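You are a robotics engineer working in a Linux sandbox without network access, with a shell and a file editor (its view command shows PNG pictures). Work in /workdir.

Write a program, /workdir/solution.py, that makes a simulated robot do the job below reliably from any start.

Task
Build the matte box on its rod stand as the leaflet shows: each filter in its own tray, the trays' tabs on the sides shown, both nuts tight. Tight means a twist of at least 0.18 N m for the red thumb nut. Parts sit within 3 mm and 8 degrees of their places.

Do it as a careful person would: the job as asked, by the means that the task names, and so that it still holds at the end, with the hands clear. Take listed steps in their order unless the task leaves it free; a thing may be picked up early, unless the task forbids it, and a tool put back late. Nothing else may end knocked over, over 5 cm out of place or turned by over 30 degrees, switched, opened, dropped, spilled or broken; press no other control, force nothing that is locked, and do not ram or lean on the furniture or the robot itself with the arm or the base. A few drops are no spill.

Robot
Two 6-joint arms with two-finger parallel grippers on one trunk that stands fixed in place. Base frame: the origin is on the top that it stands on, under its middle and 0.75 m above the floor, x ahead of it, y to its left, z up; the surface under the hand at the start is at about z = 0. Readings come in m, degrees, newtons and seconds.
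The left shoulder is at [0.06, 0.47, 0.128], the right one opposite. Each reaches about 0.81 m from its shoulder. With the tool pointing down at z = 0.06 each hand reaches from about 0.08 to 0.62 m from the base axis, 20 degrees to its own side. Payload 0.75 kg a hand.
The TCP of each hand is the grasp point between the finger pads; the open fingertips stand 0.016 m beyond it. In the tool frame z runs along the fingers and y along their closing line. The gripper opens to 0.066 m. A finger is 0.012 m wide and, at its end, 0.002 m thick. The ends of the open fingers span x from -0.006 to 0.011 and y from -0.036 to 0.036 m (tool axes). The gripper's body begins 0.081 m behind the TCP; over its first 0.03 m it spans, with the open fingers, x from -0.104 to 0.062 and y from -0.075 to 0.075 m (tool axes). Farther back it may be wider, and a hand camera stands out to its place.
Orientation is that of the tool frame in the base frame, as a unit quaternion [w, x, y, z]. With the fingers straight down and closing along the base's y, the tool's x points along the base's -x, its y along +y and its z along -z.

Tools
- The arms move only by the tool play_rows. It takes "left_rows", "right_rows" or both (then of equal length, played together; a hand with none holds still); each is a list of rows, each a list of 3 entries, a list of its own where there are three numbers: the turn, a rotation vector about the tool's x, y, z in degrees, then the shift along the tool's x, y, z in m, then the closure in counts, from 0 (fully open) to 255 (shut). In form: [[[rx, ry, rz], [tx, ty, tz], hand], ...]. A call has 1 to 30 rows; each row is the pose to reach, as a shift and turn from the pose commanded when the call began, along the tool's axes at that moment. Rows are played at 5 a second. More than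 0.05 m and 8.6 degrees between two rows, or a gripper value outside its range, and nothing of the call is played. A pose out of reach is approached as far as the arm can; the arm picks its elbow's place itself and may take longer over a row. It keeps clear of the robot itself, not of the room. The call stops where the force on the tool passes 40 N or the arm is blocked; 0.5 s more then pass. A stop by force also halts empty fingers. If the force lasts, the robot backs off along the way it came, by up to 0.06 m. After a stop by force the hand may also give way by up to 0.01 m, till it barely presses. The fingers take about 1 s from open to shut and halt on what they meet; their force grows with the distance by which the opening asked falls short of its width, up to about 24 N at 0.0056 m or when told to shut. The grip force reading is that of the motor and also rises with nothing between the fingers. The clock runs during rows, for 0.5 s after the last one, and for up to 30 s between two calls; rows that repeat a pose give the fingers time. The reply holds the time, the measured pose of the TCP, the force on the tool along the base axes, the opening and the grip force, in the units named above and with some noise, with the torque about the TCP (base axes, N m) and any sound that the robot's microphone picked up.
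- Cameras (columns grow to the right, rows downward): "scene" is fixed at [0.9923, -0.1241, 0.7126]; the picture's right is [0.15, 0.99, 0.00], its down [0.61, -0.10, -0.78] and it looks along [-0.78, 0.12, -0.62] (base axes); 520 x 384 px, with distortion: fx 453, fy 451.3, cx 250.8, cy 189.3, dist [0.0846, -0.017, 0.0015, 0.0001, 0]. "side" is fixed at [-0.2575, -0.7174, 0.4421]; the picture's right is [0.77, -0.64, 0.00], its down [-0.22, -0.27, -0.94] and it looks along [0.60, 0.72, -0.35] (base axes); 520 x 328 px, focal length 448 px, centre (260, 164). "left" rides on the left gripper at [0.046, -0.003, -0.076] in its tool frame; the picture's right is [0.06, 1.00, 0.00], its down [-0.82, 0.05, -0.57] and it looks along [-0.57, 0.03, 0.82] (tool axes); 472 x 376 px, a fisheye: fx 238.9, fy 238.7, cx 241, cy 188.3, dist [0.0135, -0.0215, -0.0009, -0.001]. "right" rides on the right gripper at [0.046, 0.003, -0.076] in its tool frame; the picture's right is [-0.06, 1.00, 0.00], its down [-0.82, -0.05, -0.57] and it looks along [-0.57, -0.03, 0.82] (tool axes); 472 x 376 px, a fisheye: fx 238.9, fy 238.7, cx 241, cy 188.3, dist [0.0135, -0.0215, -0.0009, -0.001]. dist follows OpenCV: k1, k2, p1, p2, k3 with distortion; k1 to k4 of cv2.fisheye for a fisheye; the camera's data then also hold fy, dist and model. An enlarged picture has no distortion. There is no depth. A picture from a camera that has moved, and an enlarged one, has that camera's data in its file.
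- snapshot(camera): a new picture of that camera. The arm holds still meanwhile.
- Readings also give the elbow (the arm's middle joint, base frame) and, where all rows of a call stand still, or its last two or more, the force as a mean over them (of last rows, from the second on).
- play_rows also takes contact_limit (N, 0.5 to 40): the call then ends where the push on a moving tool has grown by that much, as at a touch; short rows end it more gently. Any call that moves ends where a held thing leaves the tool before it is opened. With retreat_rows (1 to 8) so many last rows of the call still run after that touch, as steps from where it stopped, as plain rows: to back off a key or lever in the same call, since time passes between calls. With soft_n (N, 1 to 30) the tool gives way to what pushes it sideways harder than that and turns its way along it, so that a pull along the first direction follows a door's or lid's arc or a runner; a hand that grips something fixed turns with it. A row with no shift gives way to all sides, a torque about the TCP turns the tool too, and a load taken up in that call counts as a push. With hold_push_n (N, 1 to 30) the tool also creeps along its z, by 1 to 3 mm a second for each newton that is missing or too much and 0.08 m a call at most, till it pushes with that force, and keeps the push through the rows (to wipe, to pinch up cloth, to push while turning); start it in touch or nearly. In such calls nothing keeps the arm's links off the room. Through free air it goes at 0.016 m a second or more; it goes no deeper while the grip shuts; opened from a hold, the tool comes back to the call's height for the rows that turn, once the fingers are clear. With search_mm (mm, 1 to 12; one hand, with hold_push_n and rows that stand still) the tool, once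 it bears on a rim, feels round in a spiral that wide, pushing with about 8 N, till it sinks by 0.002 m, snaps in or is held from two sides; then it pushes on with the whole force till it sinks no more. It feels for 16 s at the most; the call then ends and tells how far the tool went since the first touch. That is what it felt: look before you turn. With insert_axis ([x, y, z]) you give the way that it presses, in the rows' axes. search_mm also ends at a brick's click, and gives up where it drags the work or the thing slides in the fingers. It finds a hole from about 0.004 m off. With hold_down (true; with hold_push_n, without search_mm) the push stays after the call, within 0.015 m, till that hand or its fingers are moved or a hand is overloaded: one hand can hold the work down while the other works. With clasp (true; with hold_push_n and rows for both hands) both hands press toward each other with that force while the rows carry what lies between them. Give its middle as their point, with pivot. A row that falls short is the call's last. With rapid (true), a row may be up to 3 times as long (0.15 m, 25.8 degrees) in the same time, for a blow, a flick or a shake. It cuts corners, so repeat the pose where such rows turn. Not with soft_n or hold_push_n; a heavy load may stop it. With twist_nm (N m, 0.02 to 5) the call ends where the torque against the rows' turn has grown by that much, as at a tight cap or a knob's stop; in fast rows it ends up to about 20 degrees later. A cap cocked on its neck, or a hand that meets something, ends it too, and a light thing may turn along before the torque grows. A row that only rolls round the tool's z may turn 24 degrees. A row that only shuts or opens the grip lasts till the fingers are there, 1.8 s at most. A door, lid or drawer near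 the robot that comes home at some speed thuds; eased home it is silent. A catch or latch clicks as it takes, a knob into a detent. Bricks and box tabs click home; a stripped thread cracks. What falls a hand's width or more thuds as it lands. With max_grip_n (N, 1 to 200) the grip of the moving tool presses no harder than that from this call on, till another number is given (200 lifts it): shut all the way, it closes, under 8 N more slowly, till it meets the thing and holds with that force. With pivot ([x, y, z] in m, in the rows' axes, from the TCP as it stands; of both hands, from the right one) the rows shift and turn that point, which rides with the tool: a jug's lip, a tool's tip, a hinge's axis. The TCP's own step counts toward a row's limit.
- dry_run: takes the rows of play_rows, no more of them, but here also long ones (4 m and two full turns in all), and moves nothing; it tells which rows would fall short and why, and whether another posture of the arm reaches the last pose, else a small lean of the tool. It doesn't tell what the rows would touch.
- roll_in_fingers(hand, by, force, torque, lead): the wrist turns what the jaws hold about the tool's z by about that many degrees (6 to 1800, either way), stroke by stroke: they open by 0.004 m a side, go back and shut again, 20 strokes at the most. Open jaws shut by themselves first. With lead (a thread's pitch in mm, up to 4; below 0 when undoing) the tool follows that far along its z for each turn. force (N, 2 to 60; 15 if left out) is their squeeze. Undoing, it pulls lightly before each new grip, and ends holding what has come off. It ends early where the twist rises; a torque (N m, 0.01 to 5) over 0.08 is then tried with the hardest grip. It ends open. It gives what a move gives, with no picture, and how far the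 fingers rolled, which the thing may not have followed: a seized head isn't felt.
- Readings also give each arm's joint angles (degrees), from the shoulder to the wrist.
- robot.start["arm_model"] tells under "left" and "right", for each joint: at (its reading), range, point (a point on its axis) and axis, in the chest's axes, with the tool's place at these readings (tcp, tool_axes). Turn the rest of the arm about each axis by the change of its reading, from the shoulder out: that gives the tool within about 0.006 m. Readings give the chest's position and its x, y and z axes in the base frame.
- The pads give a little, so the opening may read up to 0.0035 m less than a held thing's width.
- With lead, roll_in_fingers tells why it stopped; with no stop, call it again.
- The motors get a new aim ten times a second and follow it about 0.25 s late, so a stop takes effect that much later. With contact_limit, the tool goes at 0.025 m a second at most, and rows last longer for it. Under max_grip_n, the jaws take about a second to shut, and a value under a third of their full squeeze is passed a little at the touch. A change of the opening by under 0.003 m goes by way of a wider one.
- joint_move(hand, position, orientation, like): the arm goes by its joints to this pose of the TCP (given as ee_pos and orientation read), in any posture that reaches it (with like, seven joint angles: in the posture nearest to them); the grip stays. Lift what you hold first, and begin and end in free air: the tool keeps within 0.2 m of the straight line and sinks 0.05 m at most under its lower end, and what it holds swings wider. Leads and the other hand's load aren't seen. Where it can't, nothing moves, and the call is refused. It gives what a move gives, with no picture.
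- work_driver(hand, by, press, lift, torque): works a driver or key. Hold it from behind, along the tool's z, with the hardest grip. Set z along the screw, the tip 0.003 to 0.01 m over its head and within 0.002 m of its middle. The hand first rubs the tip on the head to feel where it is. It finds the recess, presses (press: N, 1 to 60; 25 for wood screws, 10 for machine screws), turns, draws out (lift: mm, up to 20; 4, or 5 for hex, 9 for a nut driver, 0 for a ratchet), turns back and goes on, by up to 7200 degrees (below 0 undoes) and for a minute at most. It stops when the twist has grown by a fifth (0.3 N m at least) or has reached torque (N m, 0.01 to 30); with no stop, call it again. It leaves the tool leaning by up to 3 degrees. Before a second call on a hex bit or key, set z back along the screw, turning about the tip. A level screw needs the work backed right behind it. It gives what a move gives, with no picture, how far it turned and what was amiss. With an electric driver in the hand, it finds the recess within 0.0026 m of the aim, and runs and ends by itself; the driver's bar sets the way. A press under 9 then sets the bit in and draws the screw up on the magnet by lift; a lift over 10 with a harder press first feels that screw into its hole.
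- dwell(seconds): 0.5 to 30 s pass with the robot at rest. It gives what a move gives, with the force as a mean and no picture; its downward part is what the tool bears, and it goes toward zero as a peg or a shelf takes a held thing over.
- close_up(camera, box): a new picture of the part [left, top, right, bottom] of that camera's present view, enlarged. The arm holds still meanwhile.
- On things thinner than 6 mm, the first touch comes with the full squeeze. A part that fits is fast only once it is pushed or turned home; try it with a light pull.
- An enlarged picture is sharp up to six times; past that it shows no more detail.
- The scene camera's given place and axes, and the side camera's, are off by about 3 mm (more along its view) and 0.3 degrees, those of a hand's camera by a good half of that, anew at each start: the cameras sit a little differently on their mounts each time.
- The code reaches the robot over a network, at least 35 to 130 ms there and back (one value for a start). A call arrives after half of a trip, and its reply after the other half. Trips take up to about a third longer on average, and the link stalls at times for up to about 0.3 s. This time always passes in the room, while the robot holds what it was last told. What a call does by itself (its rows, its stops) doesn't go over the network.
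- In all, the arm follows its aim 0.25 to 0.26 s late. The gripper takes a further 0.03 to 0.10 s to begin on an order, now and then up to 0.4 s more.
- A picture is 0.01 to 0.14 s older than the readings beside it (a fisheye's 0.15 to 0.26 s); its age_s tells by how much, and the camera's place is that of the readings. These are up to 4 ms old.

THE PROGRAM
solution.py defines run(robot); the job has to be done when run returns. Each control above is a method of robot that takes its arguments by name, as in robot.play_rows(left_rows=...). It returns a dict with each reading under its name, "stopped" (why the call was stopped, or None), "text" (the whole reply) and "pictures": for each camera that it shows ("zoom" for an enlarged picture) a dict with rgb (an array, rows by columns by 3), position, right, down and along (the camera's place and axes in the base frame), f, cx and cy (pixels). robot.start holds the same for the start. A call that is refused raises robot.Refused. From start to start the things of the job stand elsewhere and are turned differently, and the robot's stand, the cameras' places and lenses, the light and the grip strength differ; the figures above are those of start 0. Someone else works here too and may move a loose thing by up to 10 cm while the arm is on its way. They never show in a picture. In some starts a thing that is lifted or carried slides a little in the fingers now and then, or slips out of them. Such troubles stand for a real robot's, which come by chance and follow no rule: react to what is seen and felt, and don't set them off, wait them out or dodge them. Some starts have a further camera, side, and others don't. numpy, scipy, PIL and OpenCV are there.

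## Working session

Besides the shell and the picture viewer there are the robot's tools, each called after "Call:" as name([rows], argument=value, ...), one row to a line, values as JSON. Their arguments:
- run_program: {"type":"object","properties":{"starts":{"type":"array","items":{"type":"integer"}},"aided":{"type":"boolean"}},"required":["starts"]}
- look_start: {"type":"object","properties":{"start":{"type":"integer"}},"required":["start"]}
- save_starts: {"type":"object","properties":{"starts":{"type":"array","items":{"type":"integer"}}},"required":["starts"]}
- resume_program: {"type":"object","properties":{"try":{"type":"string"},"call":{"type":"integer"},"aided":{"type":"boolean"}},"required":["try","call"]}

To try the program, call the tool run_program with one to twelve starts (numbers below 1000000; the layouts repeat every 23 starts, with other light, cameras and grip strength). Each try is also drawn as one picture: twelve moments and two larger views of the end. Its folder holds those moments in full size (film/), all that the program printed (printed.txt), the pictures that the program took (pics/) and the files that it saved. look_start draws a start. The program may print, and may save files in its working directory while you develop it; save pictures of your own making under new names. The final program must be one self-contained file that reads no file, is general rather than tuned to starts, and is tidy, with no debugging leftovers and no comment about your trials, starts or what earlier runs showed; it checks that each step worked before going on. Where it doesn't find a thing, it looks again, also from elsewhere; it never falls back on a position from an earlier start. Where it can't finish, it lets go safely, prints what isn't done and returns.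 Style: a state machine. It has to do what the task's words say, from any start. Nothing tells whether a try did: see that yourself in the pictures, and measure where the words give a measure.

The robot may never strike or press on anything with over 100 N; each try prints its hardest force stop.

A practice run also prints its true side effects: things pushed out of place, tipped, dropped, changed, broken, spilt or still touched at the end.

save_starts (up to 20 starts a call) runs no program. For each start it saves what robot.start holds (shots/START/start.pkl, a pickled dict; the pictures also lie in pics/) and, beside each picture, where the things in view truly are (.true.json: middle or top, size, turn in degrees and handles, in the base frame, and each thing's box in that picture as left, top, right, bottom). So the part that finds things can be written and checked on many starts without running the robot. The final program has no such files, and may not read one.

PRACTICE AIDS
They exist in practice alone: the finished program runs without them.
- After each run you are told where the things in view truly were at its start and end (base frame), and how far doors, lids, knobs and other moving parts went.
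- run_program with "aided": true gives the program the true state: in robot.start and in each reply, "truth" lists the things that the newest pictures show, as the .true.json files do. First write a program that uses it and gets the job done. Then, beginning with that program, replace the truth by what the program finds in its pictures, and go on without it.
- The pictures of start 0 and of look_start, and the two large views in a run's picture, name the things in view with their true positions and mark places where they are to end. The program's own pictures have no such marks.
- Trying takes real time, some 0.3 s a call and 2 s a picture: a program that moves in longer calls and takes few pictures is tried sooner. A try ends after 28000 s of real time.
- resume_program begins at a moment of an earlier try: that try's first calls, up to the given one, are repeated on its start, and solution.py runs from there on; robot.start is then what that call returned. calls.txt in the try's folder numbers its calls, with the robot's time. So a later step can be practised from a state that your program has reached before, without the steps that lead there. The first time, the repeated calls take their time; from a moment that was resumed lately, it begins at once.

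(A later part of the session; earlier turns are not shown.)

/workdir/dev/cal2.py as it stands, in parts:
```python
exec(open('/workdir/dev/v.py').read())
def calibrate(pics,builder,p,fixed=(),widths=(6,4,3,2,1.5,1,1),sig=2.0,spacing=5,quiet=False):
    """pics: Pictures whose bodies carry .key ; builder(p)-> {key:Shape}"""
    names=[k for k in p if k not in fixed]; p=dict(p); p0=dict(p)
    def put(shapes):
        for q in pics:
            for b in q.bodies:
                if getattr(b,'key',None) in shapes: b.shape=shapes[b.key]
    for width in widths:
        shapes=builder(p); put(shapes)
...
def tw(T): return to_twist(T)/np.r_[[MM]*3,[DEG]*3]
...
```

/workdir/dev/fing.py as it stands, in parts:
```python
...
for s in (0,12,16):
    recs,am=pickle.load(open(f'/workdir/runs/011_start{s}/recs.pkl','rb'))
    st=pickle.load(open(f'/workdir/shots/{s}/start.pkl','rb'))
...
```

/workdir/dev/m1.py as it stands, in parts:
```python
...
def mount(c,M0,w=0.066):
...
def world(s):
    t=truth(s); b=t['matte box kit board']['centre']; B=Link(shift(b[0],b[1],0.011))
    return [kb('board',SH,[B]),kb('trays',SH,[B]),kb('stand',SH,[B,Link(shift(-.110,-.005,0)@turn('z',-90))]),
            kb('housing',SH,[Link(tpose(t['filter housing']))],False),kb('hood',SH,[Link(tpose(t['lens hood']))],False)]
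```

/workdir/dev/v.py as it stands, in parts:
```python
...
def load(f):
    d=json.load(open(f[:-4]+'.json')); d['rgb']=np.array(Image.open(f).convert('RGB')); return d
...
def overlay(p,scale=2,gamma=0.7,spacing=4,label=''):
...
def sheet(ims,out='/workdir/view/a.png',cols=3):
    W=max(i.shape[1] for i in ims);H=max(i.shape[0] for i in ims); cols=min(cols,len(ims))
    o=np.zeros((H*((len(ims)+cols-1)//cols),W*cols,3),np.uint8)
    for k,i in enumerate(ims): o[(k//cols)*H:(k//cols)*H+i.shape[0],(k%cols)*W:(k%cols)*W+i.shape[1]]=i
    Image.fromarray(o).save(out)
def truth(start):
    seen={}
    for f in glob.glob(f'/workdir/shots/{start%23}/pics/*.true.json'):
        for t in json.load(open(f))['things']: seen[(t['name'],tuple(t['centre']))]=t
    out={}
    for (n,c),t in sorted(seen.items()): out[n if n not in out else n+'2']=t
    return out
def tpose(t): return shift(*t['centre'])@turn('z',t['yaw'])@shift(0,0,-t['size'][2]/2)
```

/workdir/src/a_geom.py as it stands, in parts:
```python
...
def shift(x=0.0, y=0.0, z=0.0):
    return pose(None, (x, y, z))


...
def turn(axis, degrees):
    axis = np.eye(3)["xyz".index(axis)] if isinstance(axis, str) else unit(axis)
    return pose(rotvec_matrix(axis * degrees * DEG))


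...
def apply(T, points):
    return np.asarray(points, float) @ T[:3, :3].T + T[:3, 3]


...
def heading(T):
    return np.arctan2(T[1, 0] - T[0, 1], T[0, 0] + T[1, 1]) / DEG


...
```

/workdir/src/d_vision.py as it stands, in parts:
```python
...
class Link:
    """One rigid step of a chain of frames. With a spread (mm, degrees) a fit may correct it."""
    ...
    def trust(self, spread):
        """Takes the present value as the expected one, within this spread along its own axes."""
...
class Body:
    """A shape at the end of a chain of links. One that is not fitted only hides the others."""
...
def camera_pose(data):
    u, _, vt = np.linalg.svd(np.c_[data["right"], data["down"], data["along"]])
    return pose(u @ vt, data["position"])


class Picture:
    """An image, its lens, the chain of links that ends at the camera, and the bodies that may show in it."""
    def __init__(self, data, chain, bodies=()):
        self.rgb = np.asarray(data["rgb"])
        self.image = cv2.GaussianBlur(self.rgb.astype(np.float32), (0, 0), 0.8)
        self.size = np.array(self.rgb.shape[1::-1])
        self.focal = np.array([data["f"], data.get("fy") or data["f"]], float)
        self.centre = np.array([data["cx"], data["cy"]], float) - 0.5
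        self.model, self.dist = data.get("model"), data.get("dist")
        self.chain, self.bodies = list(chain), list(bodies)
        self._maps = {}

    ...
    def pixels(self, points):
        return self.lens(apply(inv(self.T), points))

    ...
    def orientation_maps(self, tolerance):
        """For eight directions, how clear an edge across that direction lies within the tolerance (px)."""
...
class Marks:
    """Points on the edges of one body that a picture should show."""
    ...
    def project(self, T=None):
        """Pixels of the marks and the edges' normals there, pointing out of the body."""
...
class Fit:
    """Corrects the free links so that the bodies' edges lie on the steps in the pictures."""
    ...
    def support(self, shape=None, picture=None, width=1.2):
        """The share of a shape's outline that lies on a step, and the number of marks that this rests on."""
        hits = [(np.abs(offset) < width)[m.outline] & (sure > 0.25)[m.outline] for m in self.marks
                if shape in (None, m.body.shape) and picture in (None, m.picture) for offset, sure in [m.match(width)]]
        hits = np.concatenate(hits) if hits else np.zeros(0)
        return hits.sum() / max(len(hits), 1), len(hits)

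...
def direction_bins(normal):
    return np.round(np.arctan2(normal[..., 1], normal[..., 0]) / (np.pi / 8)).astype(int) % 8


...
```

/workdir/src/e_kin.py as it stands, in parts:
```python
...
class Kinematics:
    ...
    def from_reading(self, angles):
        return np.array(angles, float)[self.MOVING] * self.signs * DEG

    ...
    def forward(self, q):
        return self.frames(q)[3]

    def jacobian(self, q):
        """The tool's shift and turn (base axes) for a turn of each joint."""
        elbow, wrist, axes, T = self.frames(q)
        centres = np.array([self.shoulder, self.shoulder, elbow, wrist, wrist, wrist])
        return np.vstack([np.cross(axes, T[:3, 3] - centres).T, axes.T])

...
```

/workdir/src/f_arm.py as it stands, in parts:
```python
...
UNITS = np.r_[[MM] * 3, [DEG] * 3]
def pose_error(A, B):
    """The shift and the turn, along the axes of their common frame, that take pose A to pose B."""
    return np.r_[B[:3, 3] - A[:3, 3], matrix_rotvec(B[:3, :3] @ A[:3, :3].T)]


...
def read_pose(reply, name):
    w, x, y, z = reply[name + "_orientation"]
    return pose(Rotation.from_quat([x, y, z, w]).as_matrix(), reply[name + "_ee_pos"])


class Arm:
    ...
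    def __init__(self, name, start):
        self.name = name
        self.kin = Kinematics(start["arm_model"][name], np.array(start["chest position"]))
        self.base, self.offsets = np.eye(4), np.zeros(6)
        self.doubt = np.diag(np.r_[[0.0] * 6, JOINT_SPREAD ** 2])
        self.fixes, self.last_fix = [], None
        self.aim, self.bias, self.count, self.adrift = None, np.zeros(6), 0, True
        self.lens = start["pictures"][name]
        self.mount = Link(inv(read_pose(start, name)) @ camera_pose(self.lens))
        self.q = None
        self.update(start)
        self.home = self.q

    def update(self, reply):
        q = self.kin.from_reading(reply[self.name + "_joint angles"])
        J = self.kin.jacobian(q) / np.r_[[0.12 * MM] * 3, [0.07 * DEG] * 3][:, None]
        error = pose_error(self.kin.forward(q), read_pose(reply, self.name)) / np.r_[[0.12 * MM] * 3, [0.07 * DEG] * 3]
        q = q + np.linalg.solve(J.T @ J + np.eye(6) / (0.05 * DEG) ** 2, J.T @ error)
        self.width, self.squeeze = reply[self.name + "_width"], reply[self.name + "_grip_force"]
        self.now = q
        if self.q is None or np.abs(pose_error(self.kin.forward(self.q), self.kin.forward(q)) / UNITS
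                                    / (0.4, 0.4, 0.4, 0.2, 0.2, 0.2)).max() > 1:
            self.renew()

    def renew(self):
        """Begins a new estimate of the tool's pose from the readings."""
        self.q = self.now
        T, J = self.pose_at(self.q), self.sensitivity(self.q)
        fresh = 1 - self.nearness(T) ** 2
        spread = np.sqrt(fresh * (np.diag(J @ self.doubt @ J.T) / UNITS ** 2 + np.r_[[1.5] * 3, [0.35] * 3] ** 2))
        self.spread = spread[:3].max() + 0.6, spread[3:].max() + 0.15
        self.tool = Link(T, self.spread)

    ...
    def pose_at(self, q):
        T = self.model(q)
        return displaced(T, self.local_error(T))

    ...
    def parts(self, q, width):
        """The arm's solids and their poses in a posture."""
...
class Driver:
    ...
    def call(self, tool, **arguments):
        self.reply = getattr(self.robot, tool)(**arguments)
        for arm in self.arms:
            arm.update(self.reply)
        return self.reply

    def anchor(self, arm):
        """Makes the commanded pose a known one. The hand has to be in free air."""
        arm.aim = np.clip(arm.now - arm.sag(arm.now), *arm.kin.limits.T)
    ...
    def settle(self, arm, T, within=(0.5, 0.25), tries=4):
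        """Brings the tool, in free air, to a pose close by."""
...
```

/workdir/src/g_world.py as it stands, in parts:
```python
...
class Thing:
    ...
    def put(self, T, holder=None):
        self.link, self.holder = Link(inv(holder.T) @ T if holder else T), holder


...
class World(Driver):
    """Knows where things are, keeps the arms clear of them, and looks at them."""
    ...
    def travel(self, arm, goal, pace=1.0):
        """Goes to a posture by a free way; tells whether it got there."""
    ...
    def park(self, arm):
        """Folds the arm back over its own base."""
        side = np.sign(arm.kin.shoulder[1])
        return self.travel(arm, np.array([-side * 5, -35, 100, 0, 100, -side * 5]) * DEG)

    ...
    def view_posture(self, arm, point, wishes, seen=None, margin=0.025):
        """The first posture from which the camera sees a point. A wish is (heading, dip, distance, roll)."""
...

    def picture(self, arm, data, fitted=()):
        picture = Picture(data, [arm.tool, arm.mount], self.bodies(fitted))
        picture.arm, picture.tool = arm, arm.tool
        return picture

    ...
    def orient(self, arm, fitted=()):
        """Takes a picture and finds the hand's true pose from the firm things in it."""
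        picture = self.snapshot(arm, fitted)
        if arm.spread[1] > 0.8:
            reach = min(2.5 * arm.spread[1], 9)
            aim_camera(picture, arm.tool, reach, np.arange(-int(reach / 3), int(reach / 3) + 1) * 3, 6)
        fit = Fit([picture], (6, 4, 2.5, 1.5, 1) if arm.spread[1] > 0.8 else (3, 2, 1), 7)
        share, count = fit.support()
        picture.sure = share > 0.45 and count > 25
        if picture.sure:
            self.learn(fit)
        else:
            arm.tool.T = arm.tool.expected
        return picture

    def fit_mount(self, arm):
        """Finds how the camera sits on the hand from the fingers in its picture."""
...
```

View /workdir/view/a.png

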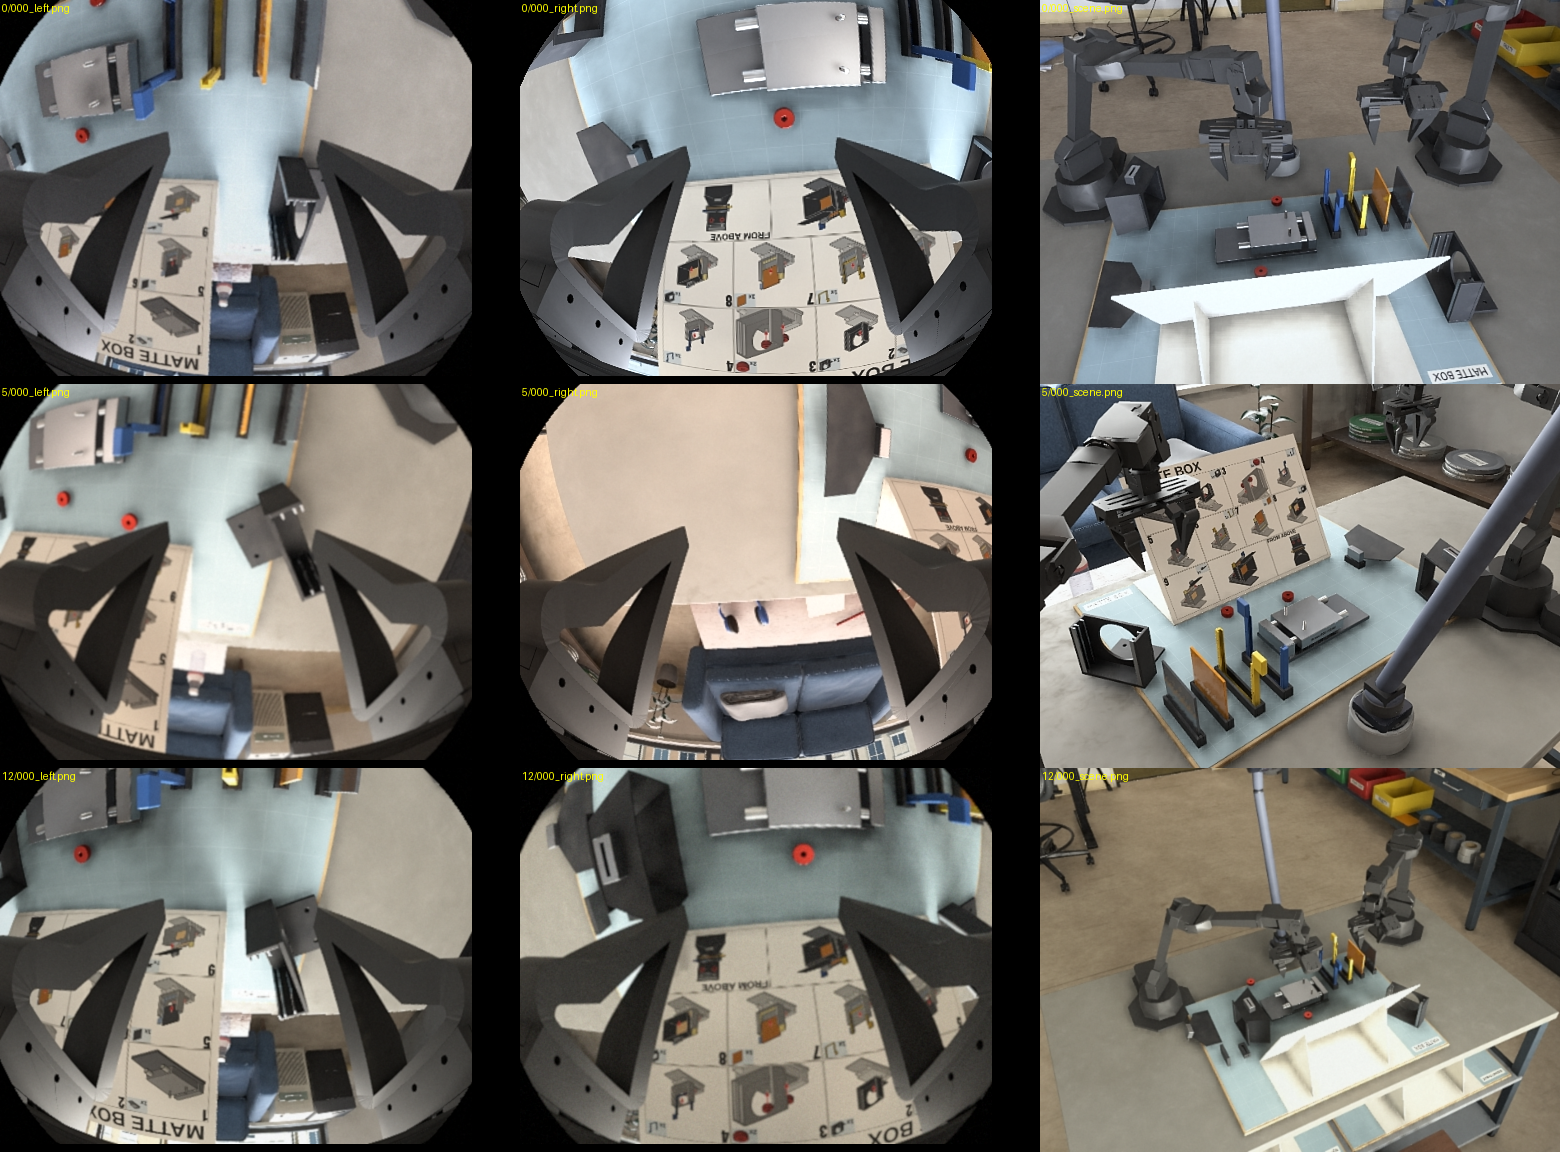

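```bash
cd /workdir && sed -i 's/def calibrate(pics/def shapecal(pics/' dev/cal2.py && cat >> src/d_vision.py <<'EOF'

def search(pictures, link, centres, headings, tile, step, tolerance, lift=None):
    """Tries the bodies beyond a link in square tiles round these centres; gives (score, pose), the best first."""
    ticks = np.arange(-int(tile / 2 / step), int(tile / 2 / step) + 1) * step
    grid = np.array(list(product(ticks, ticks)))
    found = []
    for centre, degrees in product(centres, headings):
        link.T = shift(*centre) @ turn("z", degrees) @ (np.eye(4) if lift is None else lift)
        total, count = np.zeros(len(grid)), 10.0
        for picture in pictures:
            maps = picture.orientation_maps(tolerance)
            for body in picture.bodies:
                m = Marks(picture, body, 1.5 * tolerance) if body.fitted and link in body.chain else ()
                if len(m):
                    uv, normal = m.project()
                    flow = np.array([picture.pixels(apply(body.T, m.points) + MM * way) - uv for way in np.eye(3)[:2]]) / MM
                    moved = np.clip(uv + np.tensordot(grid, flow, 1) + 0.5, 0, picture.size - 1).astype(np.int32)
                    weights = np.where(m.outline, 1.0, 0.4)
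                    total += (maps[direction_bins(normal), moved[..., 1], moved[..., 0]] - 0.08) @ weights
                    count += weights.sum()
        found.append((total.max() / np.sqrt(count), shift(*grid[total.argmax()]) @ link.T))
    return sorted(found, key=lambda item: -item[0])


def distinct(found, distance, degrees, most):
    """The best poses that differ from one another."""
    poses = []
    for _, T in found:
        if all(apart > distance or angle > degrees for apart, angle in (gap(T, other) for other in poses)):
            poses.append(T)
        if len(poses) == most:
            break
    return poses
EOF
cat > dev/t_board.py <<'EOF'
exec(open('/workdir/dev/cal2.py').read())
import time
class FakeRobot:
    def __init__(s,n): s.start=pickle.load(open(f'/workdir/shots/{n}/start.pkl','rb'))
def board_guesses(self):
    place=Link(np.eye(4))
    bodies=[Body(t.shape,[place,t.link],t.firm or t is self.leaflet) for t in self.things]
    for arm in self.arms:
        bodies+=[Body(shape,[Link(inv(arm.base)@T)],False) for shape,T in arm.parts(arm.now,arm.width)]
    pictures=[Picture(data,[Link(camera_pose(data))],bodies) for name,data in self.robot.start['pictures'].items() if name in('scene',)]
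    centres=list(product((0.33,0.48),(-0.15,0,0.15),[-TABLE]))
    found=search(pictures,place,centres,range(-12,13,4),0.16,0.005,4)
    out=[]
    for T in distinct(found,0.03,5,3):
        place.T=T; place.trust(((20,20,3),(0.3,0.3,3)))
        fit=Fit(pictures,(4,2.5,1.5,1))
        s,c=fit.support(); out.append((s*np.sqrt(c),s,c,place.T))
    out.sort(key=lambda x:-x[0]); place.T=out[0][3]
    return out,pictures,found
ims=[]
for n in range(40):
    w=World(FakeRobot(n)); t0=time.time()
    out,pics,found=board_guesses(w)
    b=truth(n)['matte box kit board']['centre']; T=out[0][3]
    print(n,'err',np.round((T[:2,3]-b[:2])*1000),round(heading(T),1),['%.2f/%d'%(o[1],o[2]) for o in out],'%.1fs'%(time.time()-t0),np.round(w.left.T[:3,3],2),np.round(w.right.T[:3,3],2),list(w.robot.start['pictures']))
    if n in (1,2,3,4,5,6): ims.append(overlay(pics[0],1))
sheet(ims)
EOF
python3 dev/t_board.py
```

```text
0 err [-1.  4.] -0.1 ['0.68/266', '0.48/274', '0.39/269'] 1.6s [0.3  0.18 0.26] [ 0.34 -0.1   0.23] ['scene', 'right', 'left', 'side']
1 err [3. 1.] -0.1 ['0.78/204', '0.65/206', '0.45/218'] 1.3s [0.32 0.15 0.26] [ 0.32 -0.15  0.27] ['scene', 'right', 'left', 'side']
2 err [0. 2.] 0.5 ['0.73/285', '0.44/288', '0.46/271'] 1.6s [0.32 0.14 0.23] [ 0.32 -0.14  0.23] ['scene', 'right', 'left', 'side']
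3 err [-2. -1.] 0.7 ['0.76/197', '0.56/198', '0.51/197'] 1.4s [0.32 0.14 0.23] [ 0.33 -0.13  0.23] ['scene', 'right', 'left', 'side']
4 err [0. 1.] 0.6 ['0.72/292', '0.58/296', '0.42/307'] 1.6s [0.32 0.14 0.27] [ 0.33 -0.13  0.28] ['scene', 'right', 'left', 'side']
5 err [-2.  3.] -0.4 ['0.72/304', '0.43/329', '0.39/295'] 1.5s [0.3  0.19 0.26] [ 0.4  -0.47  0.26] ['scene', 'right', 'left', 'side']
6 err [1. 2.] -0.3 ['0.78/303', '0.49/296', '0.33/291'] 1.5s [0.31 0.18 0.24] [ 0.32 -0.15  0.24] ['scene', 'right', 'left', 'side']
7 err [-1.  2.] 0.2 ['0.79/258', '0.47/240', '0.43/273'] 1.4s [0.35 0.22 0.24] [ 0.27 -0.1   0.28] ['scene', 'right', 'left', 'side']
8 err [ 5. -7.] -0.2 ['0.69/283', '0.55/282', '0.54/263'] 1.3s [0.34 0.09 0.23] [ 0.39 -0.47  0.23] ['scene', 'right', 'left', 'side']
9 err [-2.  0.] 0.1 ['0.75/281', '0.46/280', '0.45/277'] 1.5s [0.34 0.09 0.23] [ 0.32 -0.26  0.24] ['scene', 'right', 'left', 'side']
10 err [-4. -1.] 0.0 ['0.78/194', '0.50/203', '0.47/208'] 1.4s [0.27 0.09 0.28] [ 0.32 -0.14  0.23] ['scene', 'right', 'left', 'side']
11 err [-2. -1.] 0.0 ['0.78/217', '0.47/218', '0.37/223'] 1.4s [0.32 0.14 0.23] [ 0.31 -0.16  0.26] ['scene', 'right', 'left', 'side']
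12 err [-3.  3.] 0.1 ['0.71/189', '0.58/204', '0.46/195'] 1.4s [0.32 0.16 0.23] [ 0.33 -0.11  0.23] ['scene', 'right', 'left', 'side']
13 err [5. 0.] 0.7 ['0.67/196', '0.67/192', '0.57/197'] 1.4s [0.26 0.12 0.28] [ 0.4  -0.47  0.28] ['scene', 'right', 'left', 'side']
14 err [-3.  4.] 0.0 ['0.72/251', '0.52/259', '0.50/256'] 1.6s [0.33 0.11 0.23] [ 0.31 -0.17  0.24] ['scene', 'right', 'left', 'side']
15 err [-3. -2.] 0.1 ['0.78/213', '0.71/211', '0.67/215'] 1.4s [0.33 0.14 0.23] [ 0.39 -0.47  0.23] ['scene', 'right', 'left', 'side']
16 err [-9.  3.] -0.2 ['0.75/289', '0.49/298', '0.47/306'] 1.5s [0.32 0.16 0.23] [ 0.27 -0.08  0.27] ['scene', 'right', 'left', 'side']
17 err [5. 4.] 0.7 ['0.79/170', '0.71/164', '0.57/173'] 1.3s [0.33 0.14 0.23] [ 0.31 -0.17  0.26] ['scene', 'right', 'left', 'side']
18 err [3. 1.] -0.2 ['0.73/284', '0.53/283', '0.39/294'] 1.5s [0.3  0.19 0.28] [ 0.34 -0.1   0.23] ['scene', 'right', 'left', 'side']
19 err [-1.  3.] 0.3 ['0.77/222', '0.41/227', '0.39/238'] 1.4s [0.33 0.13 0.23] [ 0.34 -0.09  0.23] ['scene', 'right', 'left', 'side']
20 err [-7.  8.] 0.1 ['0.72/251', '0.49/260', '0.37/251'] 1.4s [0.27 0.09 0.27] [ 0.32 -0.16  0.23] ['scene', 'right', 'left', 'side']
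21 err [ 6. -7.] 0.3 ['0.77/187', '0.51/172', '0.47/191'] 1.3s [0.34 0.11 0.23] [ 0.33 -0.13  0.23] ['scene', 'right', 'left', 'side']
22 err [  1. -11.] 0.4 ['0.76/117', '0.48/119', '0.45/118'] 1.2s [0.34 0.08 0.23] [ 0.31 -0.17  0.24] ['scene', 'right', 'left', 'side']
23 err [ 15. -10.] -0.4 ['0.81/196', '0.67/198', '0.48/185'] 1.3s [0.32 0.14 0.23] [ 0.28 -0.08  0.26] ['scene', 'right', 'left', 'side']
24 err [ 6. -1.] -0.2 ['0.69/204', '0.45/216', '0.45/215'] 1.5s [0.31 0.18 0.29] [ 0.34 -0.09  0.23] ['scene', 'right', 'left', 'side']
25 err [ 1. -0.] -0.1 ['0.71/119', '0.49/136', '0.44/136'] 1.2s [0.33 0.14 0.23] [ 0.32 -0.14  0.23] ['scene', 'right', 'left', 'side']
26 err [-7. -0.] 0.1 ['0.79/190', '0.54/193', '0.40/186'] 1.4s [0.32 0.14 0.27] [ 0.34 -0.1   0.23] ['scene', 'right', 'left', 'side']
27 err [10. -8.] 0.1 ['0.79/215', '0.49/217', '0.43/205'] 1.4s [0.33 0.13 0.23] [ 0.33 -0.13  0.26] ['scene', 'right', 'left', 'side']
28 err [ 6. -3.] 0.1 ['0.69/293', '0.42/307', '0.40/287'] 1.4s [0.29 0.21 0.31] [ 0.4  -0.47  0.3 ] ['scene', 'right', 'left', 'side']
29 err [1. 5.] 0.1 ['0.76/276', '0.45/275', '0.34/264'] 1.5s [0.3  0.19 0.29] [ 0.34 -0.09  0.23] ['scene', 'right', 'left', 'side']
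30 err [-2. -1.] -0.0 ['0.78/241', '0.52/242', '0.51/233'] 1.3s [0.32 0.14 0.28] [ 0.34 -0.1   0.23] ['scene', 'right', 'left', 'side']
31 err [-5. -2.] 0.1 ['0.74/303', '0.46/320', '0.41/305'] 1.5s [0.34 0.09 0.26] [ 0.4  -0.47  0.25] ['scene', 'right', 'left', 'side']
32 err [2. 1.] -0.5 ['0.72/256', '0.40/255', '0.39/248'] 1.5s [0.35 0.06 0.23] [ 0.35 -0.23  0.24] ['scene', 'right', 'left', 'side']
33 err [ 2. -2.] -0.1 ['0.78/248', '0.44/236', '0.40/258'] 1.4s [0.31 0.16 0.23] [ 0.32 -0.14  0.23] ['scene', 'right', 'left', 'side']
34 err [ 3. -7.] -0.0 ['0.75/285', '0.40/282', '0.37/292'] 1.5s [0.34 0.11 0.27] [ 0.32 -0.15  0.23] ['scene', 'right', 'left', 'side']
35 err [ 4. -2.] -0.1 ['0.84/238', '0.42/257', '0.42/232'] 1.3s [0.31 0.17 0.23] [ 0.32 -0.16  0.24] ['scene', 'right', 'left', 'side']
36 err [6. 9.] 0.1 ['0.76/188', '0.74/188', '0.68/186'] 1.4s [0.32 0.15 0.23] [ 0.4  -0.47  0.23] ['scene', 'right', 'left', 'side']
37 err [-4. -2.] 0.2 ['0.76/198', '0.51/200', '0.49/202'] 1.7s [0.33 0.11 0.23] [ 0.32 -0.15  0.24] ['scene', 'right', 'left', 'side']
38 err [-2. -1.] -0.5 ['0.73/262', '0.61/266', '0.38/271'] 1.6s [0.32 0.15 0.27] [ 0.4  -0.47  0.26] ['scene', 'right', 'left', 'side']
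39 err [-2. -1.] -0.1 ['0.73/255', '0.46/263', '0.45/251'] 1.6s [0.31 0.18 0.23] [ 0.28 -0.08  0.28] ['scene', 'right', 'left', 'side']
```

```bash
cd /workdir && cat >> src/g_world.py <<'EOF'

    def find_board(self):
        """The likely places of the robot in the board's frame, from the fixed cameras; the best first."""
        place, cameras = Link(np.eye(4)), [name for name in ("scene", "side") if name in self.robot.start["pictures"]]
        bodies = [Body(t.shape, [place, t.link], t.firm or t is self.leaflet) for t in self.things]
        for arm in self.arms:
            bodies += [Body(shape, [Link(inv(arm.base) @ T)], False) for shape, T in arm.parts(arm.now, arm.width)]
        shots = [self.call("snapshot", camera=name)["pictures"][name] for name in cameras]
        pictures = [Picture(data, [Link(camera_pose(data))], bodies) for data in shots]
        centres = list(product((0.33, 0.48), (-0.15, 0, 0.15), [-TABLE]))
        guesses = []
        for T in distinct(search(pictures, place, centres, range(-16, 17, 4), 0.16, 0.005, 4), 0.03, 5, 3):
            place.T = T
            place.trust(((20, 20, 1), (0.1, 0.1, 3)))
            guesses.append((Fit(pictures, (4, 2.5, 1.5)).support(width=1.8)[0], inv(place.T)))
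        return [T for _, T in sorted(guesses, key=lambda guess: -guess[0])]

    def rebase(self, base):
        for arm in self.arms:
            arm.base, arm.offsets, arm.fixes, arm.last_fix = base, np.zeros(6), [], None
            arm.doubt = np.diag(np.r_[np.array([8, 8, 1, 0.1, 0.1, 0.5]) * UNITS, JOINT_SPREAD] ** 2)
            arm.renew()
EOF
cat > dev/run.py <<'EOF'
exec(open('/workdir/dev/cal2.py').read())
import time,traceback
def log(*a):
    with open('log.txt','a') as f: print(*[np.round(x,2) if isinstance(x,(np.ndarray,float,np.floating)) else x for x in a],file=f)
class Spy:
    """numbers and logs the calls"""
    def __init__(s,r): s.r=r; s.start=r.start; s.Refused=r.Refused; s.n=0; s.calls=[]; s.truth={}; s.take(r.start)
    def take(s,rep):
        seen={}
        for t in rep.get('truth') or []: seen[t['name']+('2' if t['name'] in seen else '')]=t
        s.truth.update(seen)
    def __getattr__(s,name):
        def f(**kw):
            rep=getattr(s.r,name)(**kw); s.n+=1; s.take(rep)
            s.calls.append((name,kw,{k:v for k,v in rep.items() if k not in('pictures',)}))
            if rep.get('stopped'): log('   #',s.n,name,'STOPPED',rep['stopped'])
            return rep
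        return f
SHOTS=[]
def keep(p,tag,save=True):
    if p is None: return
    SHOTS.append(dict(tag=tag,arm=p.arm.name,data=p.data,tool=p.tool.T.copy(),mount=p.arm.mount.T.copy(),width=p.arm.width,q=p.arm.now.copy(),
        things={t.name:(t.holder.name if t.holder else None,t.T.copy()) for t in W.things}))
    if save: Image.fromarray(overlay(p,1.5 if p.model else 1.5,label=tag)).save('ov%03d.png'%(len(SHOTS)-1))
def tboard(w,name):
    t=w.robot.truth; b=t['matte box kit board']['centre']
    return shift(-b[0],-b[1],-0.011)@tpose(t[name])
def harness(body):
    def run(robot):
        global W
        spy=Spy(robot); W=World(spy); t0=time.time()
        try: body(W)
        except Exception: log(traceback.format_exc()); print(traceback.format_exc()[-600:])
        log('END real %.0f s, robot %.0f s, calls %d'%(time.time()-t0,W.reply['time'],spy.n))
        pickle.dump(dict(shots=SHOTS,calls=spy.calls),open('recs.pkl','wb'))
    return run
def begin(w):
    for a in w.arms: w.fit_mount(a)
    w.rebase(w.find_board()[0])
def true_things(w):
    for t,n in((w.housing,'filter housing'),(w.hood,'lens hood'),(w.flag,'top flag'),(w.nuts[0],'red thumb nut'),(w.nuts[1],'red thumb nut2')):
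        if n in w.robot.truth: t.put(tboard(w,n))
def go(w,arm,q,tag=''):
    if q is None: log(tag,'no posture'); return False
    t0=time.time(); ok=w.travel(arm,q)
    log(tag,arm.name,'travel',ok,'dq',(arm.now-q)/DEG,'err',pose_error(arm.T,arm.pose_at(q))/UNITS,'%.1fs'%(time.time()-t0)); return ok
def orient(w,arm,tag,fitted=()):
    before=arm.tool.T.copy(); sp=arm.spread; p=w.orient(arm,fitted); keep(p,tag)
    log('  orient',len(SHOTS)-1,tag,p.sure,p.quality,'spread',np.array(sp),'moved',pose_error(before,arm.tool.T)/UNITS,'offs',arm.offsets/DEG,'base',tw(inv(arm.base)))
    return p
EOF
python3 - <<'EOF'
import re
s=open('/workdir/src/d_vision.py').read()
s=s.replace('''        self.rgb = np.asarray(data["rgb"])
''','''        self.data, self.rgb = data, np.asarray(data["rgb"])
''')
open('/workdir/src/d_vision.py','w').write(s)
s=open('/workdir/src/g_world.py').read()
s=s.replace('''        picture.sure = share > 0.45 and count > 25
''','''        picture.sure, picture.quality = share > 0.45 and count > 25, (round(float(share), 2), count)
''')
open('/workdir/src/g_world.py','w').write(s)
EOF
cat > solution.py <<'EOF'
exec(open('/workdir/dev/run.py').read())
def body(w):
    begin(w); true_things(w)
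    L,R=w.arms
    S=np.array([-0.11,0.03,0.03])
    for arm in w.arms: orient(w,arm,'start')
    log('park',w.park(L),(L.now)/DEG)
    for arm,views in((R,[(60,60,.3),(30,50,.25),(90,50,.25),(0,75,.25)]),(L,[(-60,60,.3),(-30,50,.25),(-90,60,.3),(0,75,.3)])):
        for az,dip,d in views:
            if go(w,arm,w.view_posture(arm,S,[(az,dip,d,0),(az,dip,d+.05,0)]),'view %d %d'%(az,dip)): orient(w,arm,'view')
        T=arm.T
        for d in([0,0,-10],[2,0,0],[0,2,0],[0,0,-2],[-1,-1,1],[0,0,0.8],[5,5,5]):
            T=shift(*np.array(d)*MM)@T; n=w.robot.n; ok=w.settle(arm,T); log('settle',d,ok,w.robot.n-n,pose_error(arm.T,T)/UNITS,'bias',arm.bias/DEG)
        log('park',w.park(arm),arm.now/DEG)
run=harness(body)
EOF
python3 -c "exec(open('solution.py').read())"
```

```text
(no output)
```

Call:
run_program(starts=[0], aided=true)

```text
start 0: the program crashed; ended at 0 s after 1 calls; force stops 0; side effects: none; picture: runs/015_start0/film.png
truly, at the start (base frame, m): filter housing middle [0.484, 0.279, 0.064], turned -92.0 degrees; blue filter tray middle [0.256, 0.08, 0.076], turned -90.0 degrees; yellow filter tray middle [0.234, 0.138, 0.076], turned 90.0 degrees; grey square filter middle [0.245, 0.242, 0.061], turned -90.0 degrees; orange square filter middle [0.245, 0.192, 0.061], turned -90.0 degrees; lens hood middle [0.156, -0.339, 0.072], turned -105.0 degrees; top flag middle [0.415, -0.342, 0.035], turned -90.0 degrees; red thumb nut middle [0.385, -0.092, 0.018], turned -67.0 degrees; red thumb nut middle [0.169, -0.033, 0.018], turned 107.0 degrees; rod stand middle [0.295, -0.075, 0.042], turned -90.0 degrees; matte box kit board middle [0.405, -0.07, 0.024], turned -90.0 degrees; matte box leaflet middle [0.566, -0.07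, 0.144], turned -90.0 degrees
truly, at the end (base frame, m): filter housing middle [0.484, 0.279, 0.064], turned -92.0 degrees; blue filter tray middle [0.256, 0.08, 0.076], turned -90.0 degrees; yellow filter tray middle [0.234, 0.138, 0.076], turned 90.0 degrees; grey square filter middle [0.245, 0.242, 0.061], turned -90.0 degrees; orange square filter middle [0.245, 0.192, 0.061], turned -90.0 degrees; lens hood middle [0.156, -0.339, 0.072], turned -105.0 degrees; top flag middle [0.415, -0.342, 0.035], turned -90.0 degrees; red thumb nut middle [0.385, -0.092, 0.018], turned -67.0 degrees; red thumb nut middle [0.169, -0.033, 0.018], turned 107.0 degrees; rod stand middle [0.295, -0.075, 0.042], turned -90.0 degrees; matte box kit board middle [0.405, -0.07, 0.024], turned -90.0 degrees; matte box leaflet middle [0.566, -0.07, 0.144], turned -90.0 degrees
 3, in body
    begin(w); true_things(w)
    ~~~~~^^^
  File "<string>", line 39, in begin
  File "/workdir/src/g_world.py", line 261, in find_board
    shots = [self.call("snapshot", camera=name)["pictures"][name] for name in cameras]
             ~~~~~~~~~^^^^^^^^^^^^^^^^^^^^^^^^^
  File "/workdir/src/f_arm.py", line 159, in call
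    arm.update(self.reply)
    ~~~~~~~~~~^^^^^^^^^^^^
  File "/workdir/src/f_arm.py", line 40, in update
    q = self.kin.from_reading(reply[self.name + "_joint angles"])
                              ~~~~~^^^^^^^^^^^^^^^^^^^^^^^^^^^^^
KeyError: 'left_joint angles'

Traceback (most recent call last):
  File "<string>", line 34, in run
KeyError: 'time'
```

```bash
cd /workdir && f=$(ls runs/011_start0/pics/*.json | grep -v true | sed -n 5p); echo $f; cat $f; echo; python3 - <<'EOF'
import pickle
r=pickle.load(open('runs/011_start0/recs.pkl','rb'))
x=r[1]
print(type(x), x.keys() if isinstance(x,dict) else [type(y) for y in x])
EOF
```

```text
runs/011_start0/pics/005_left.json
{"position": [0.2972, 0.2084, 0.2703], "right": [0.9985, 0.0357, -0.0417], "down": [0.0432, -0.0438, 0.9982], "along": [0.0338, -0.9984, -0.0452], "f": 238.9, "cx": 241.0, "cy": 188.3, "fy": 238.7, "dist": [0.0135, -0.0215, -0.0009, -0.001], "model": "fisheye", "age_s": 0.252}
<class 'dict'> dict_keys(['left', 'right'])
```

```bash
cd /workdir && python3 - <<'EOF'
s=open('/workdir/src/f_arm.py').read()
old=s[s.index('        self.mount = Link(inv(read_pose'):s.index('    def renew(self):')]
new='''        self.q = None
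        self.update(start)
        self.home = self.q
        self.given_mount = inv(self.kin.forward(self.q)) @ camera_pose(self.lens)
        self.mount = Link(self.given_mount)

    def update(self, reply):
        self.width, self.squeeze = reply[self.name + "_width"], reply[self.name + "_grip_force"]
        self.read(self.kin.from_reading(reply[self.name + "_joint angles"]), read_pose(reply, self.name), 0.04)

    def read(self, q, T, trust):
        """Takes the posture that agrees best with the angles and the pose as read."""
        scale = np.r_[[0.12] * 3, [0.07] * 3] * UNITS
        J, error = self.kin.jacobian(q) / scale[:, None], pose_error(self.kin.forward(q), T) / scale
        self.now = q + np.linalg.solve(J.T @ J + np.eye(6) / (trust * DEG) ** 2, J.T @ error)
        if self.q is None or np.abs(pose_error(self.kin.forward(self.q), T) / scale).max() > 3.3:
            self.renew()

'''
s=s.replace(old,new)
s=s.replace('''        self.reply = getattr(self.robot, tool)(**arguments)
        for arm in self.arms:
            arm.update(self.reply)
        return self.reply
''','''        reply = getattr(self.robot, tool)(**arguments)
        if "left_width" in reply:
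            self.reply = reply
            for arm in self.arms:
                arm.update(reply)
        return reply
''')
open('/workdir/src/f_arm.py','w').write(s)
s=open('/workdir/src/g_world.py').read()
s=s.replace('''    def picture(self, arm, data, fitted=()):
''','''    def picture(self, arm, data, fitted=()):
        arm.read(arm.now, camera_pose(data) @ inv(arm.given_mount), 1.0)
''')
open('/workdir/src/g_world.py','w').write(s)
EOF
sed -i "s/W.reply\['time'\]/W.reply.get('time',0)/" dev/run.py
```

```text
(no output)
```

Call:
run_program(starts=[0], aided=true)

```text
start 0: the program ran to its end; ended at 119 s after 76 calls; force stops 0; side effects: none; picture: runs/016_start0/film.png
truly, at the start (base frame, m): filter housing middle [0.484, 0.279, 0.064], turned -92.0 degrees; blue filter tray middle [0.256, 0.08, 0.076], turned -90.0 degrees; yellow filter tray middle [0.234, 0.138, 0.076], turned 90.0 degrees; grey square filter middle [0.245, 0.242, 0.061], turned -90.0 degrees; orange square filter middle [0.245, 0.192, 0.061], turned -90.0 degrees; lens hood middle [0.156, -0.339, 0.072], turned -105.0 degrees; top flag middle [0.415, -0.342, 0.035], turned -90.0 degrees; red thumb nut middle [0.385, -0.092, 0.018], turned -67.0 degrees; red thumb nut middle [0.169, -0.033, 0.018], turned 107.0 degrees; rod stand middle [0.295, -0.075, 0.042], turned -90.0 degrees; matte box kit board middle [0.405, -0.07, 0.024], turned -90.0 degrees; matte box leaflet middle [0.566, -0.07, 0.144], turned -90.0 degrees
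truly, at the end (base frame, m): filter housing middle [0.484, 0.279, 0.064], turned -92.0 degrees; blue filter tray middle [0.256, 0.08, 0.076], turned -90.0 degrees; yellow filter tray middle [0.234, 0.138, 0.076], turned 90.0 degrees; grey square filter middle [0.245, 0.242, 0.061], turned -90.0 degrees; orange square filter middle [0.245, 0.192, 0.061], turned -90.0 degrees; lens hood middle [0.156, -0.339, 0.072], turned -105.0 degrees; top flag middle [0.415, -0.342, 0.035], turned -90.0 degrees; red thumb nut middle [0.385, -0.092, 0.018], turned -67.0 degrees; red thumb nut middle [0.169, -0.033, 0.018], turned 107.0 degrees
```

```bash
cd /workdir && cat > last.sh <<'EOF'
#!/bin/bash
# prints the log of the newest run (optional start)
d=$(ls -d /workdir/runs/*_start${1:-*} | tail -1); echo $d; cat $d/log.txt
EOF
chmod +x last.sh; ./last.sh
```

```text
/workdir/runs/016_start0
  orient 0 start True (0.79, 249) spread [20.5   4.13] moved [ 4.83 -1.51  0.11 -2.48  1.09 -0.14] offs [ 1.   -0.18  0.06 -2.28 -0.82  0.1 ] base [405.37 -65.43  11.02   0.01  -0.     0.98]
  orient 1 start True (0.88, 172) spread [22.8   4.17] moved [ 4.66  1.65  3.65 -3.03  0.65 -4.44] offs [0. 0. 0. 0. 0. 0.] base [405.37 -65.43  11.02   0.01  -0.     0.98]
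park True [ -5.12 -34.9   99.3    0.18 100.5   -5.01]
view 60 60 right travel True dq [-0.23  0.25 -0.24 -0.17  0.13 -0.1 ] err [-2.3   0.39  0.42  0.21  0.09  0.14] 2.4s
  orient 2 view True (0.81, 211) spread [20.35  4.73] moved [ 4.68 -2.44  4.46 -1.96  1.01 -3.85] offs [-0.21  0.41 -1.3  -0.63  2.95  3.48] base [402.35 -68.15  10.28   0.05   0.02   1.05]
view 30 50 right travel True dq [ 0.01 -0.04  0.04  0.19 -0.25 -0.3 ] err [ 0.56 -0.81 -0.09 -0.2  -0.07 -0.32] 1.9s
  orient 3 view True (0.86, 251) spread [2.77 0.68] moved [-0.38 -0.69 -1.84  0.2   0.07  0.75] offs [ 0.03  0.33 -0.98 -0.69  2.61  3.76] base [401.63 -68.19  10.02   0.07  -0.     0.68]
view 90 50 right travel True dq [ 0.09  0.15 -0.12  0.1  -0.01  0.04] err [ 0.29 -1.12  0.29 -0.05 -0.1  -0.03] 2.6s
  orient 4 view True (0.82, 310) spread [2.86 0.7 ] moved [ 1.1  -0.09 -0.21 -0.37  0.29 -0.12] offs [ 0.25  0.39 -0.98 -0.86  2.69  4.39] base [400.84 -68.45   9.71   0.1   -0.01   0.39]
view 0 75 right travel True dq [-0.03 -0.12  0.06 -0.13  0.14 -0.03] err [-0.26  1.04 -0.73  0.12  0.08  0.01] 2.5s
  orient 5 view True (0.81, 329) spread [2.55 0.57] moved [ 0.82  2.77 -0.77 -0.25 -0.29 -0.12] offs [ 0.38  0.29 -0.72 -0.97  2.52  4.64] base [399.92 -69.41   9.24   0.12   0.     0.31]
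settle [0, 0, -10] False 4 [ 0.24 -0.46 -0.87 -0.18  0.   -0.01] bias [ 0.   -0.17 -0.1   0.    0.34  0.16]
settle [2, 0, 0] False 4 [ 0.89  0.06 -0.42 -0.02 -0.23  0.19] bias [-0.04 -0.04  0.03 -0.05  0.04  0.06]
settle [0, 2, 0] False 4 [ 1.13  0.07  1.33  0.34 -0.4  -0.19] bias [ 0.08 -0.35  0.26 -0.05 -0.33  0.17]
settle [0, 0, -2] True 2 [ 0.45  0.19  0.04  0.06 -0.11  0.09] bias [ 0.05 -0.37  0.04 -0.08  0.06  0.  ]
settle [-1, -1, 1] False 4 [-0.46  0.34 -0.38 -0.02  0.15 -0.02] bias [ 0.06 -0.04 -0.01  0.01 -0.06 -0.06]
settle [0, 0, 0.8] False 4 [-0.17 -0.55 -0.72 -0.1  -0.01 -0.05] bias [ 0.06 -0.13  0.19 -0.12  0.02  0.09]
settle [5, 5, 5] False 4 [-0.76 -0.47 -0.77 -0.14  0.26  0.04] bias [ 0.09 -0.05 -0.23  0.03  0.02  0.17]
park True [  5.02 -35.53 100.79   0.12  99.68   5.09]
view -60 60 left travel True dq [-0.15 -0.11 -0.03  0.16  0.11  0.03] err [ 0.78 -0.19 -1.01 -0.03  0.16  0.16] 3.7s
  orient 6 view True (0.76, 215) spread [3.16 0.64] moved [-5.23 -1.26  2.67 -0.65 -1.09 -0.28] offs [-0.36 -0.31  0.22 -1.72 -1.33 -0.55] base [400.84 -70.34   9.63   0.17  -0.06   0.45]
view -30 50 left travel True dq [-0.1  -0.02  0.12 -0.12  0.06  0.15] err [ 1.32 -0.33  0.65 -0.17 -0.12  0.21] 1.6s
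  orient 7 view True (0.87, 275) spread [2.44 0.53] moved [-1.1  -1.25  0.64 -0.22 -0.75 -0.64] offs [-0.73 -0.32  0.18 -1.21 -1.54 -0.67] base [401.72 -70.94   9.78   0.2   -0.09   0.4 ]
view -90 60 left travel True dq [ 0.02 -0.05  0.09  0.01  0.08 -0.18] err [ 0.11 -0.62  0.16 -0.11 -0.08 -0.19] 2.6s
  orient 8 view True (0.89, 213) spread [2.37 0.56] moved [ 0.76  1.56  1.02  0.07 -0.13  0.05] offs [-0.65 -0.26  0.05 -1.17 -1.51 -0.45] base [402.69 -71.98   9.88   0.2   -0.1    0.26]
view 0 75 no posture
settle [0, 0, -10] False 4 [-0.28 -0.97  0.84 -0.18 -0.17  0.05] bias [-0.09 -0.12  0.   -0.01 -0.02  0.02]
settle [2, 0, 0] False 4 [ 0.47  0.78 -0.81  0.36 -0.04  0.05] bias [ 0.05 -0.14  0.26  0.04 -0.03 -0.01]
settle [0, 2, 0] False 4 [-0.08  0.37 -0.61  0.12  0.04  0.01] bias [ 0.06 -0.27  0.19 -0.04 -0.02  0.  ]
settle [0, 0, -2] False 4 [ 0.25  0.34  0.04  0.08 -0.08 -0.02] bias [ 0.09 -0.17  0.19 -0.09 -0.29  0.08]
settle [-1, -1, 1] False 4 [ 1.17 -0.77  1.29 -0.32 -0.5  -0.04] bias [ 0.02 -0.21  0.32  0.01 -0.38 -0.05]
settle [0, 0, 0.8] True 3 [ 0.27 -0.24 -0.07 -0.06 -0.1  -0.01] bias [ 0.01 -0.23  0.37 -0.02 -0.13 -0.14]
settle [5, 5, 5] False 4 [-0.44 -0.38 -0.15 -0.06  0.18  0.05] bias [ 0.08 -0.24  0.34 -0.11 -0.35  0.11]
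park True [ -5.09 -35.45 100.59  -0.01  99.62  -5.13]
END real 114 s, robot 119 s, calls 76
```

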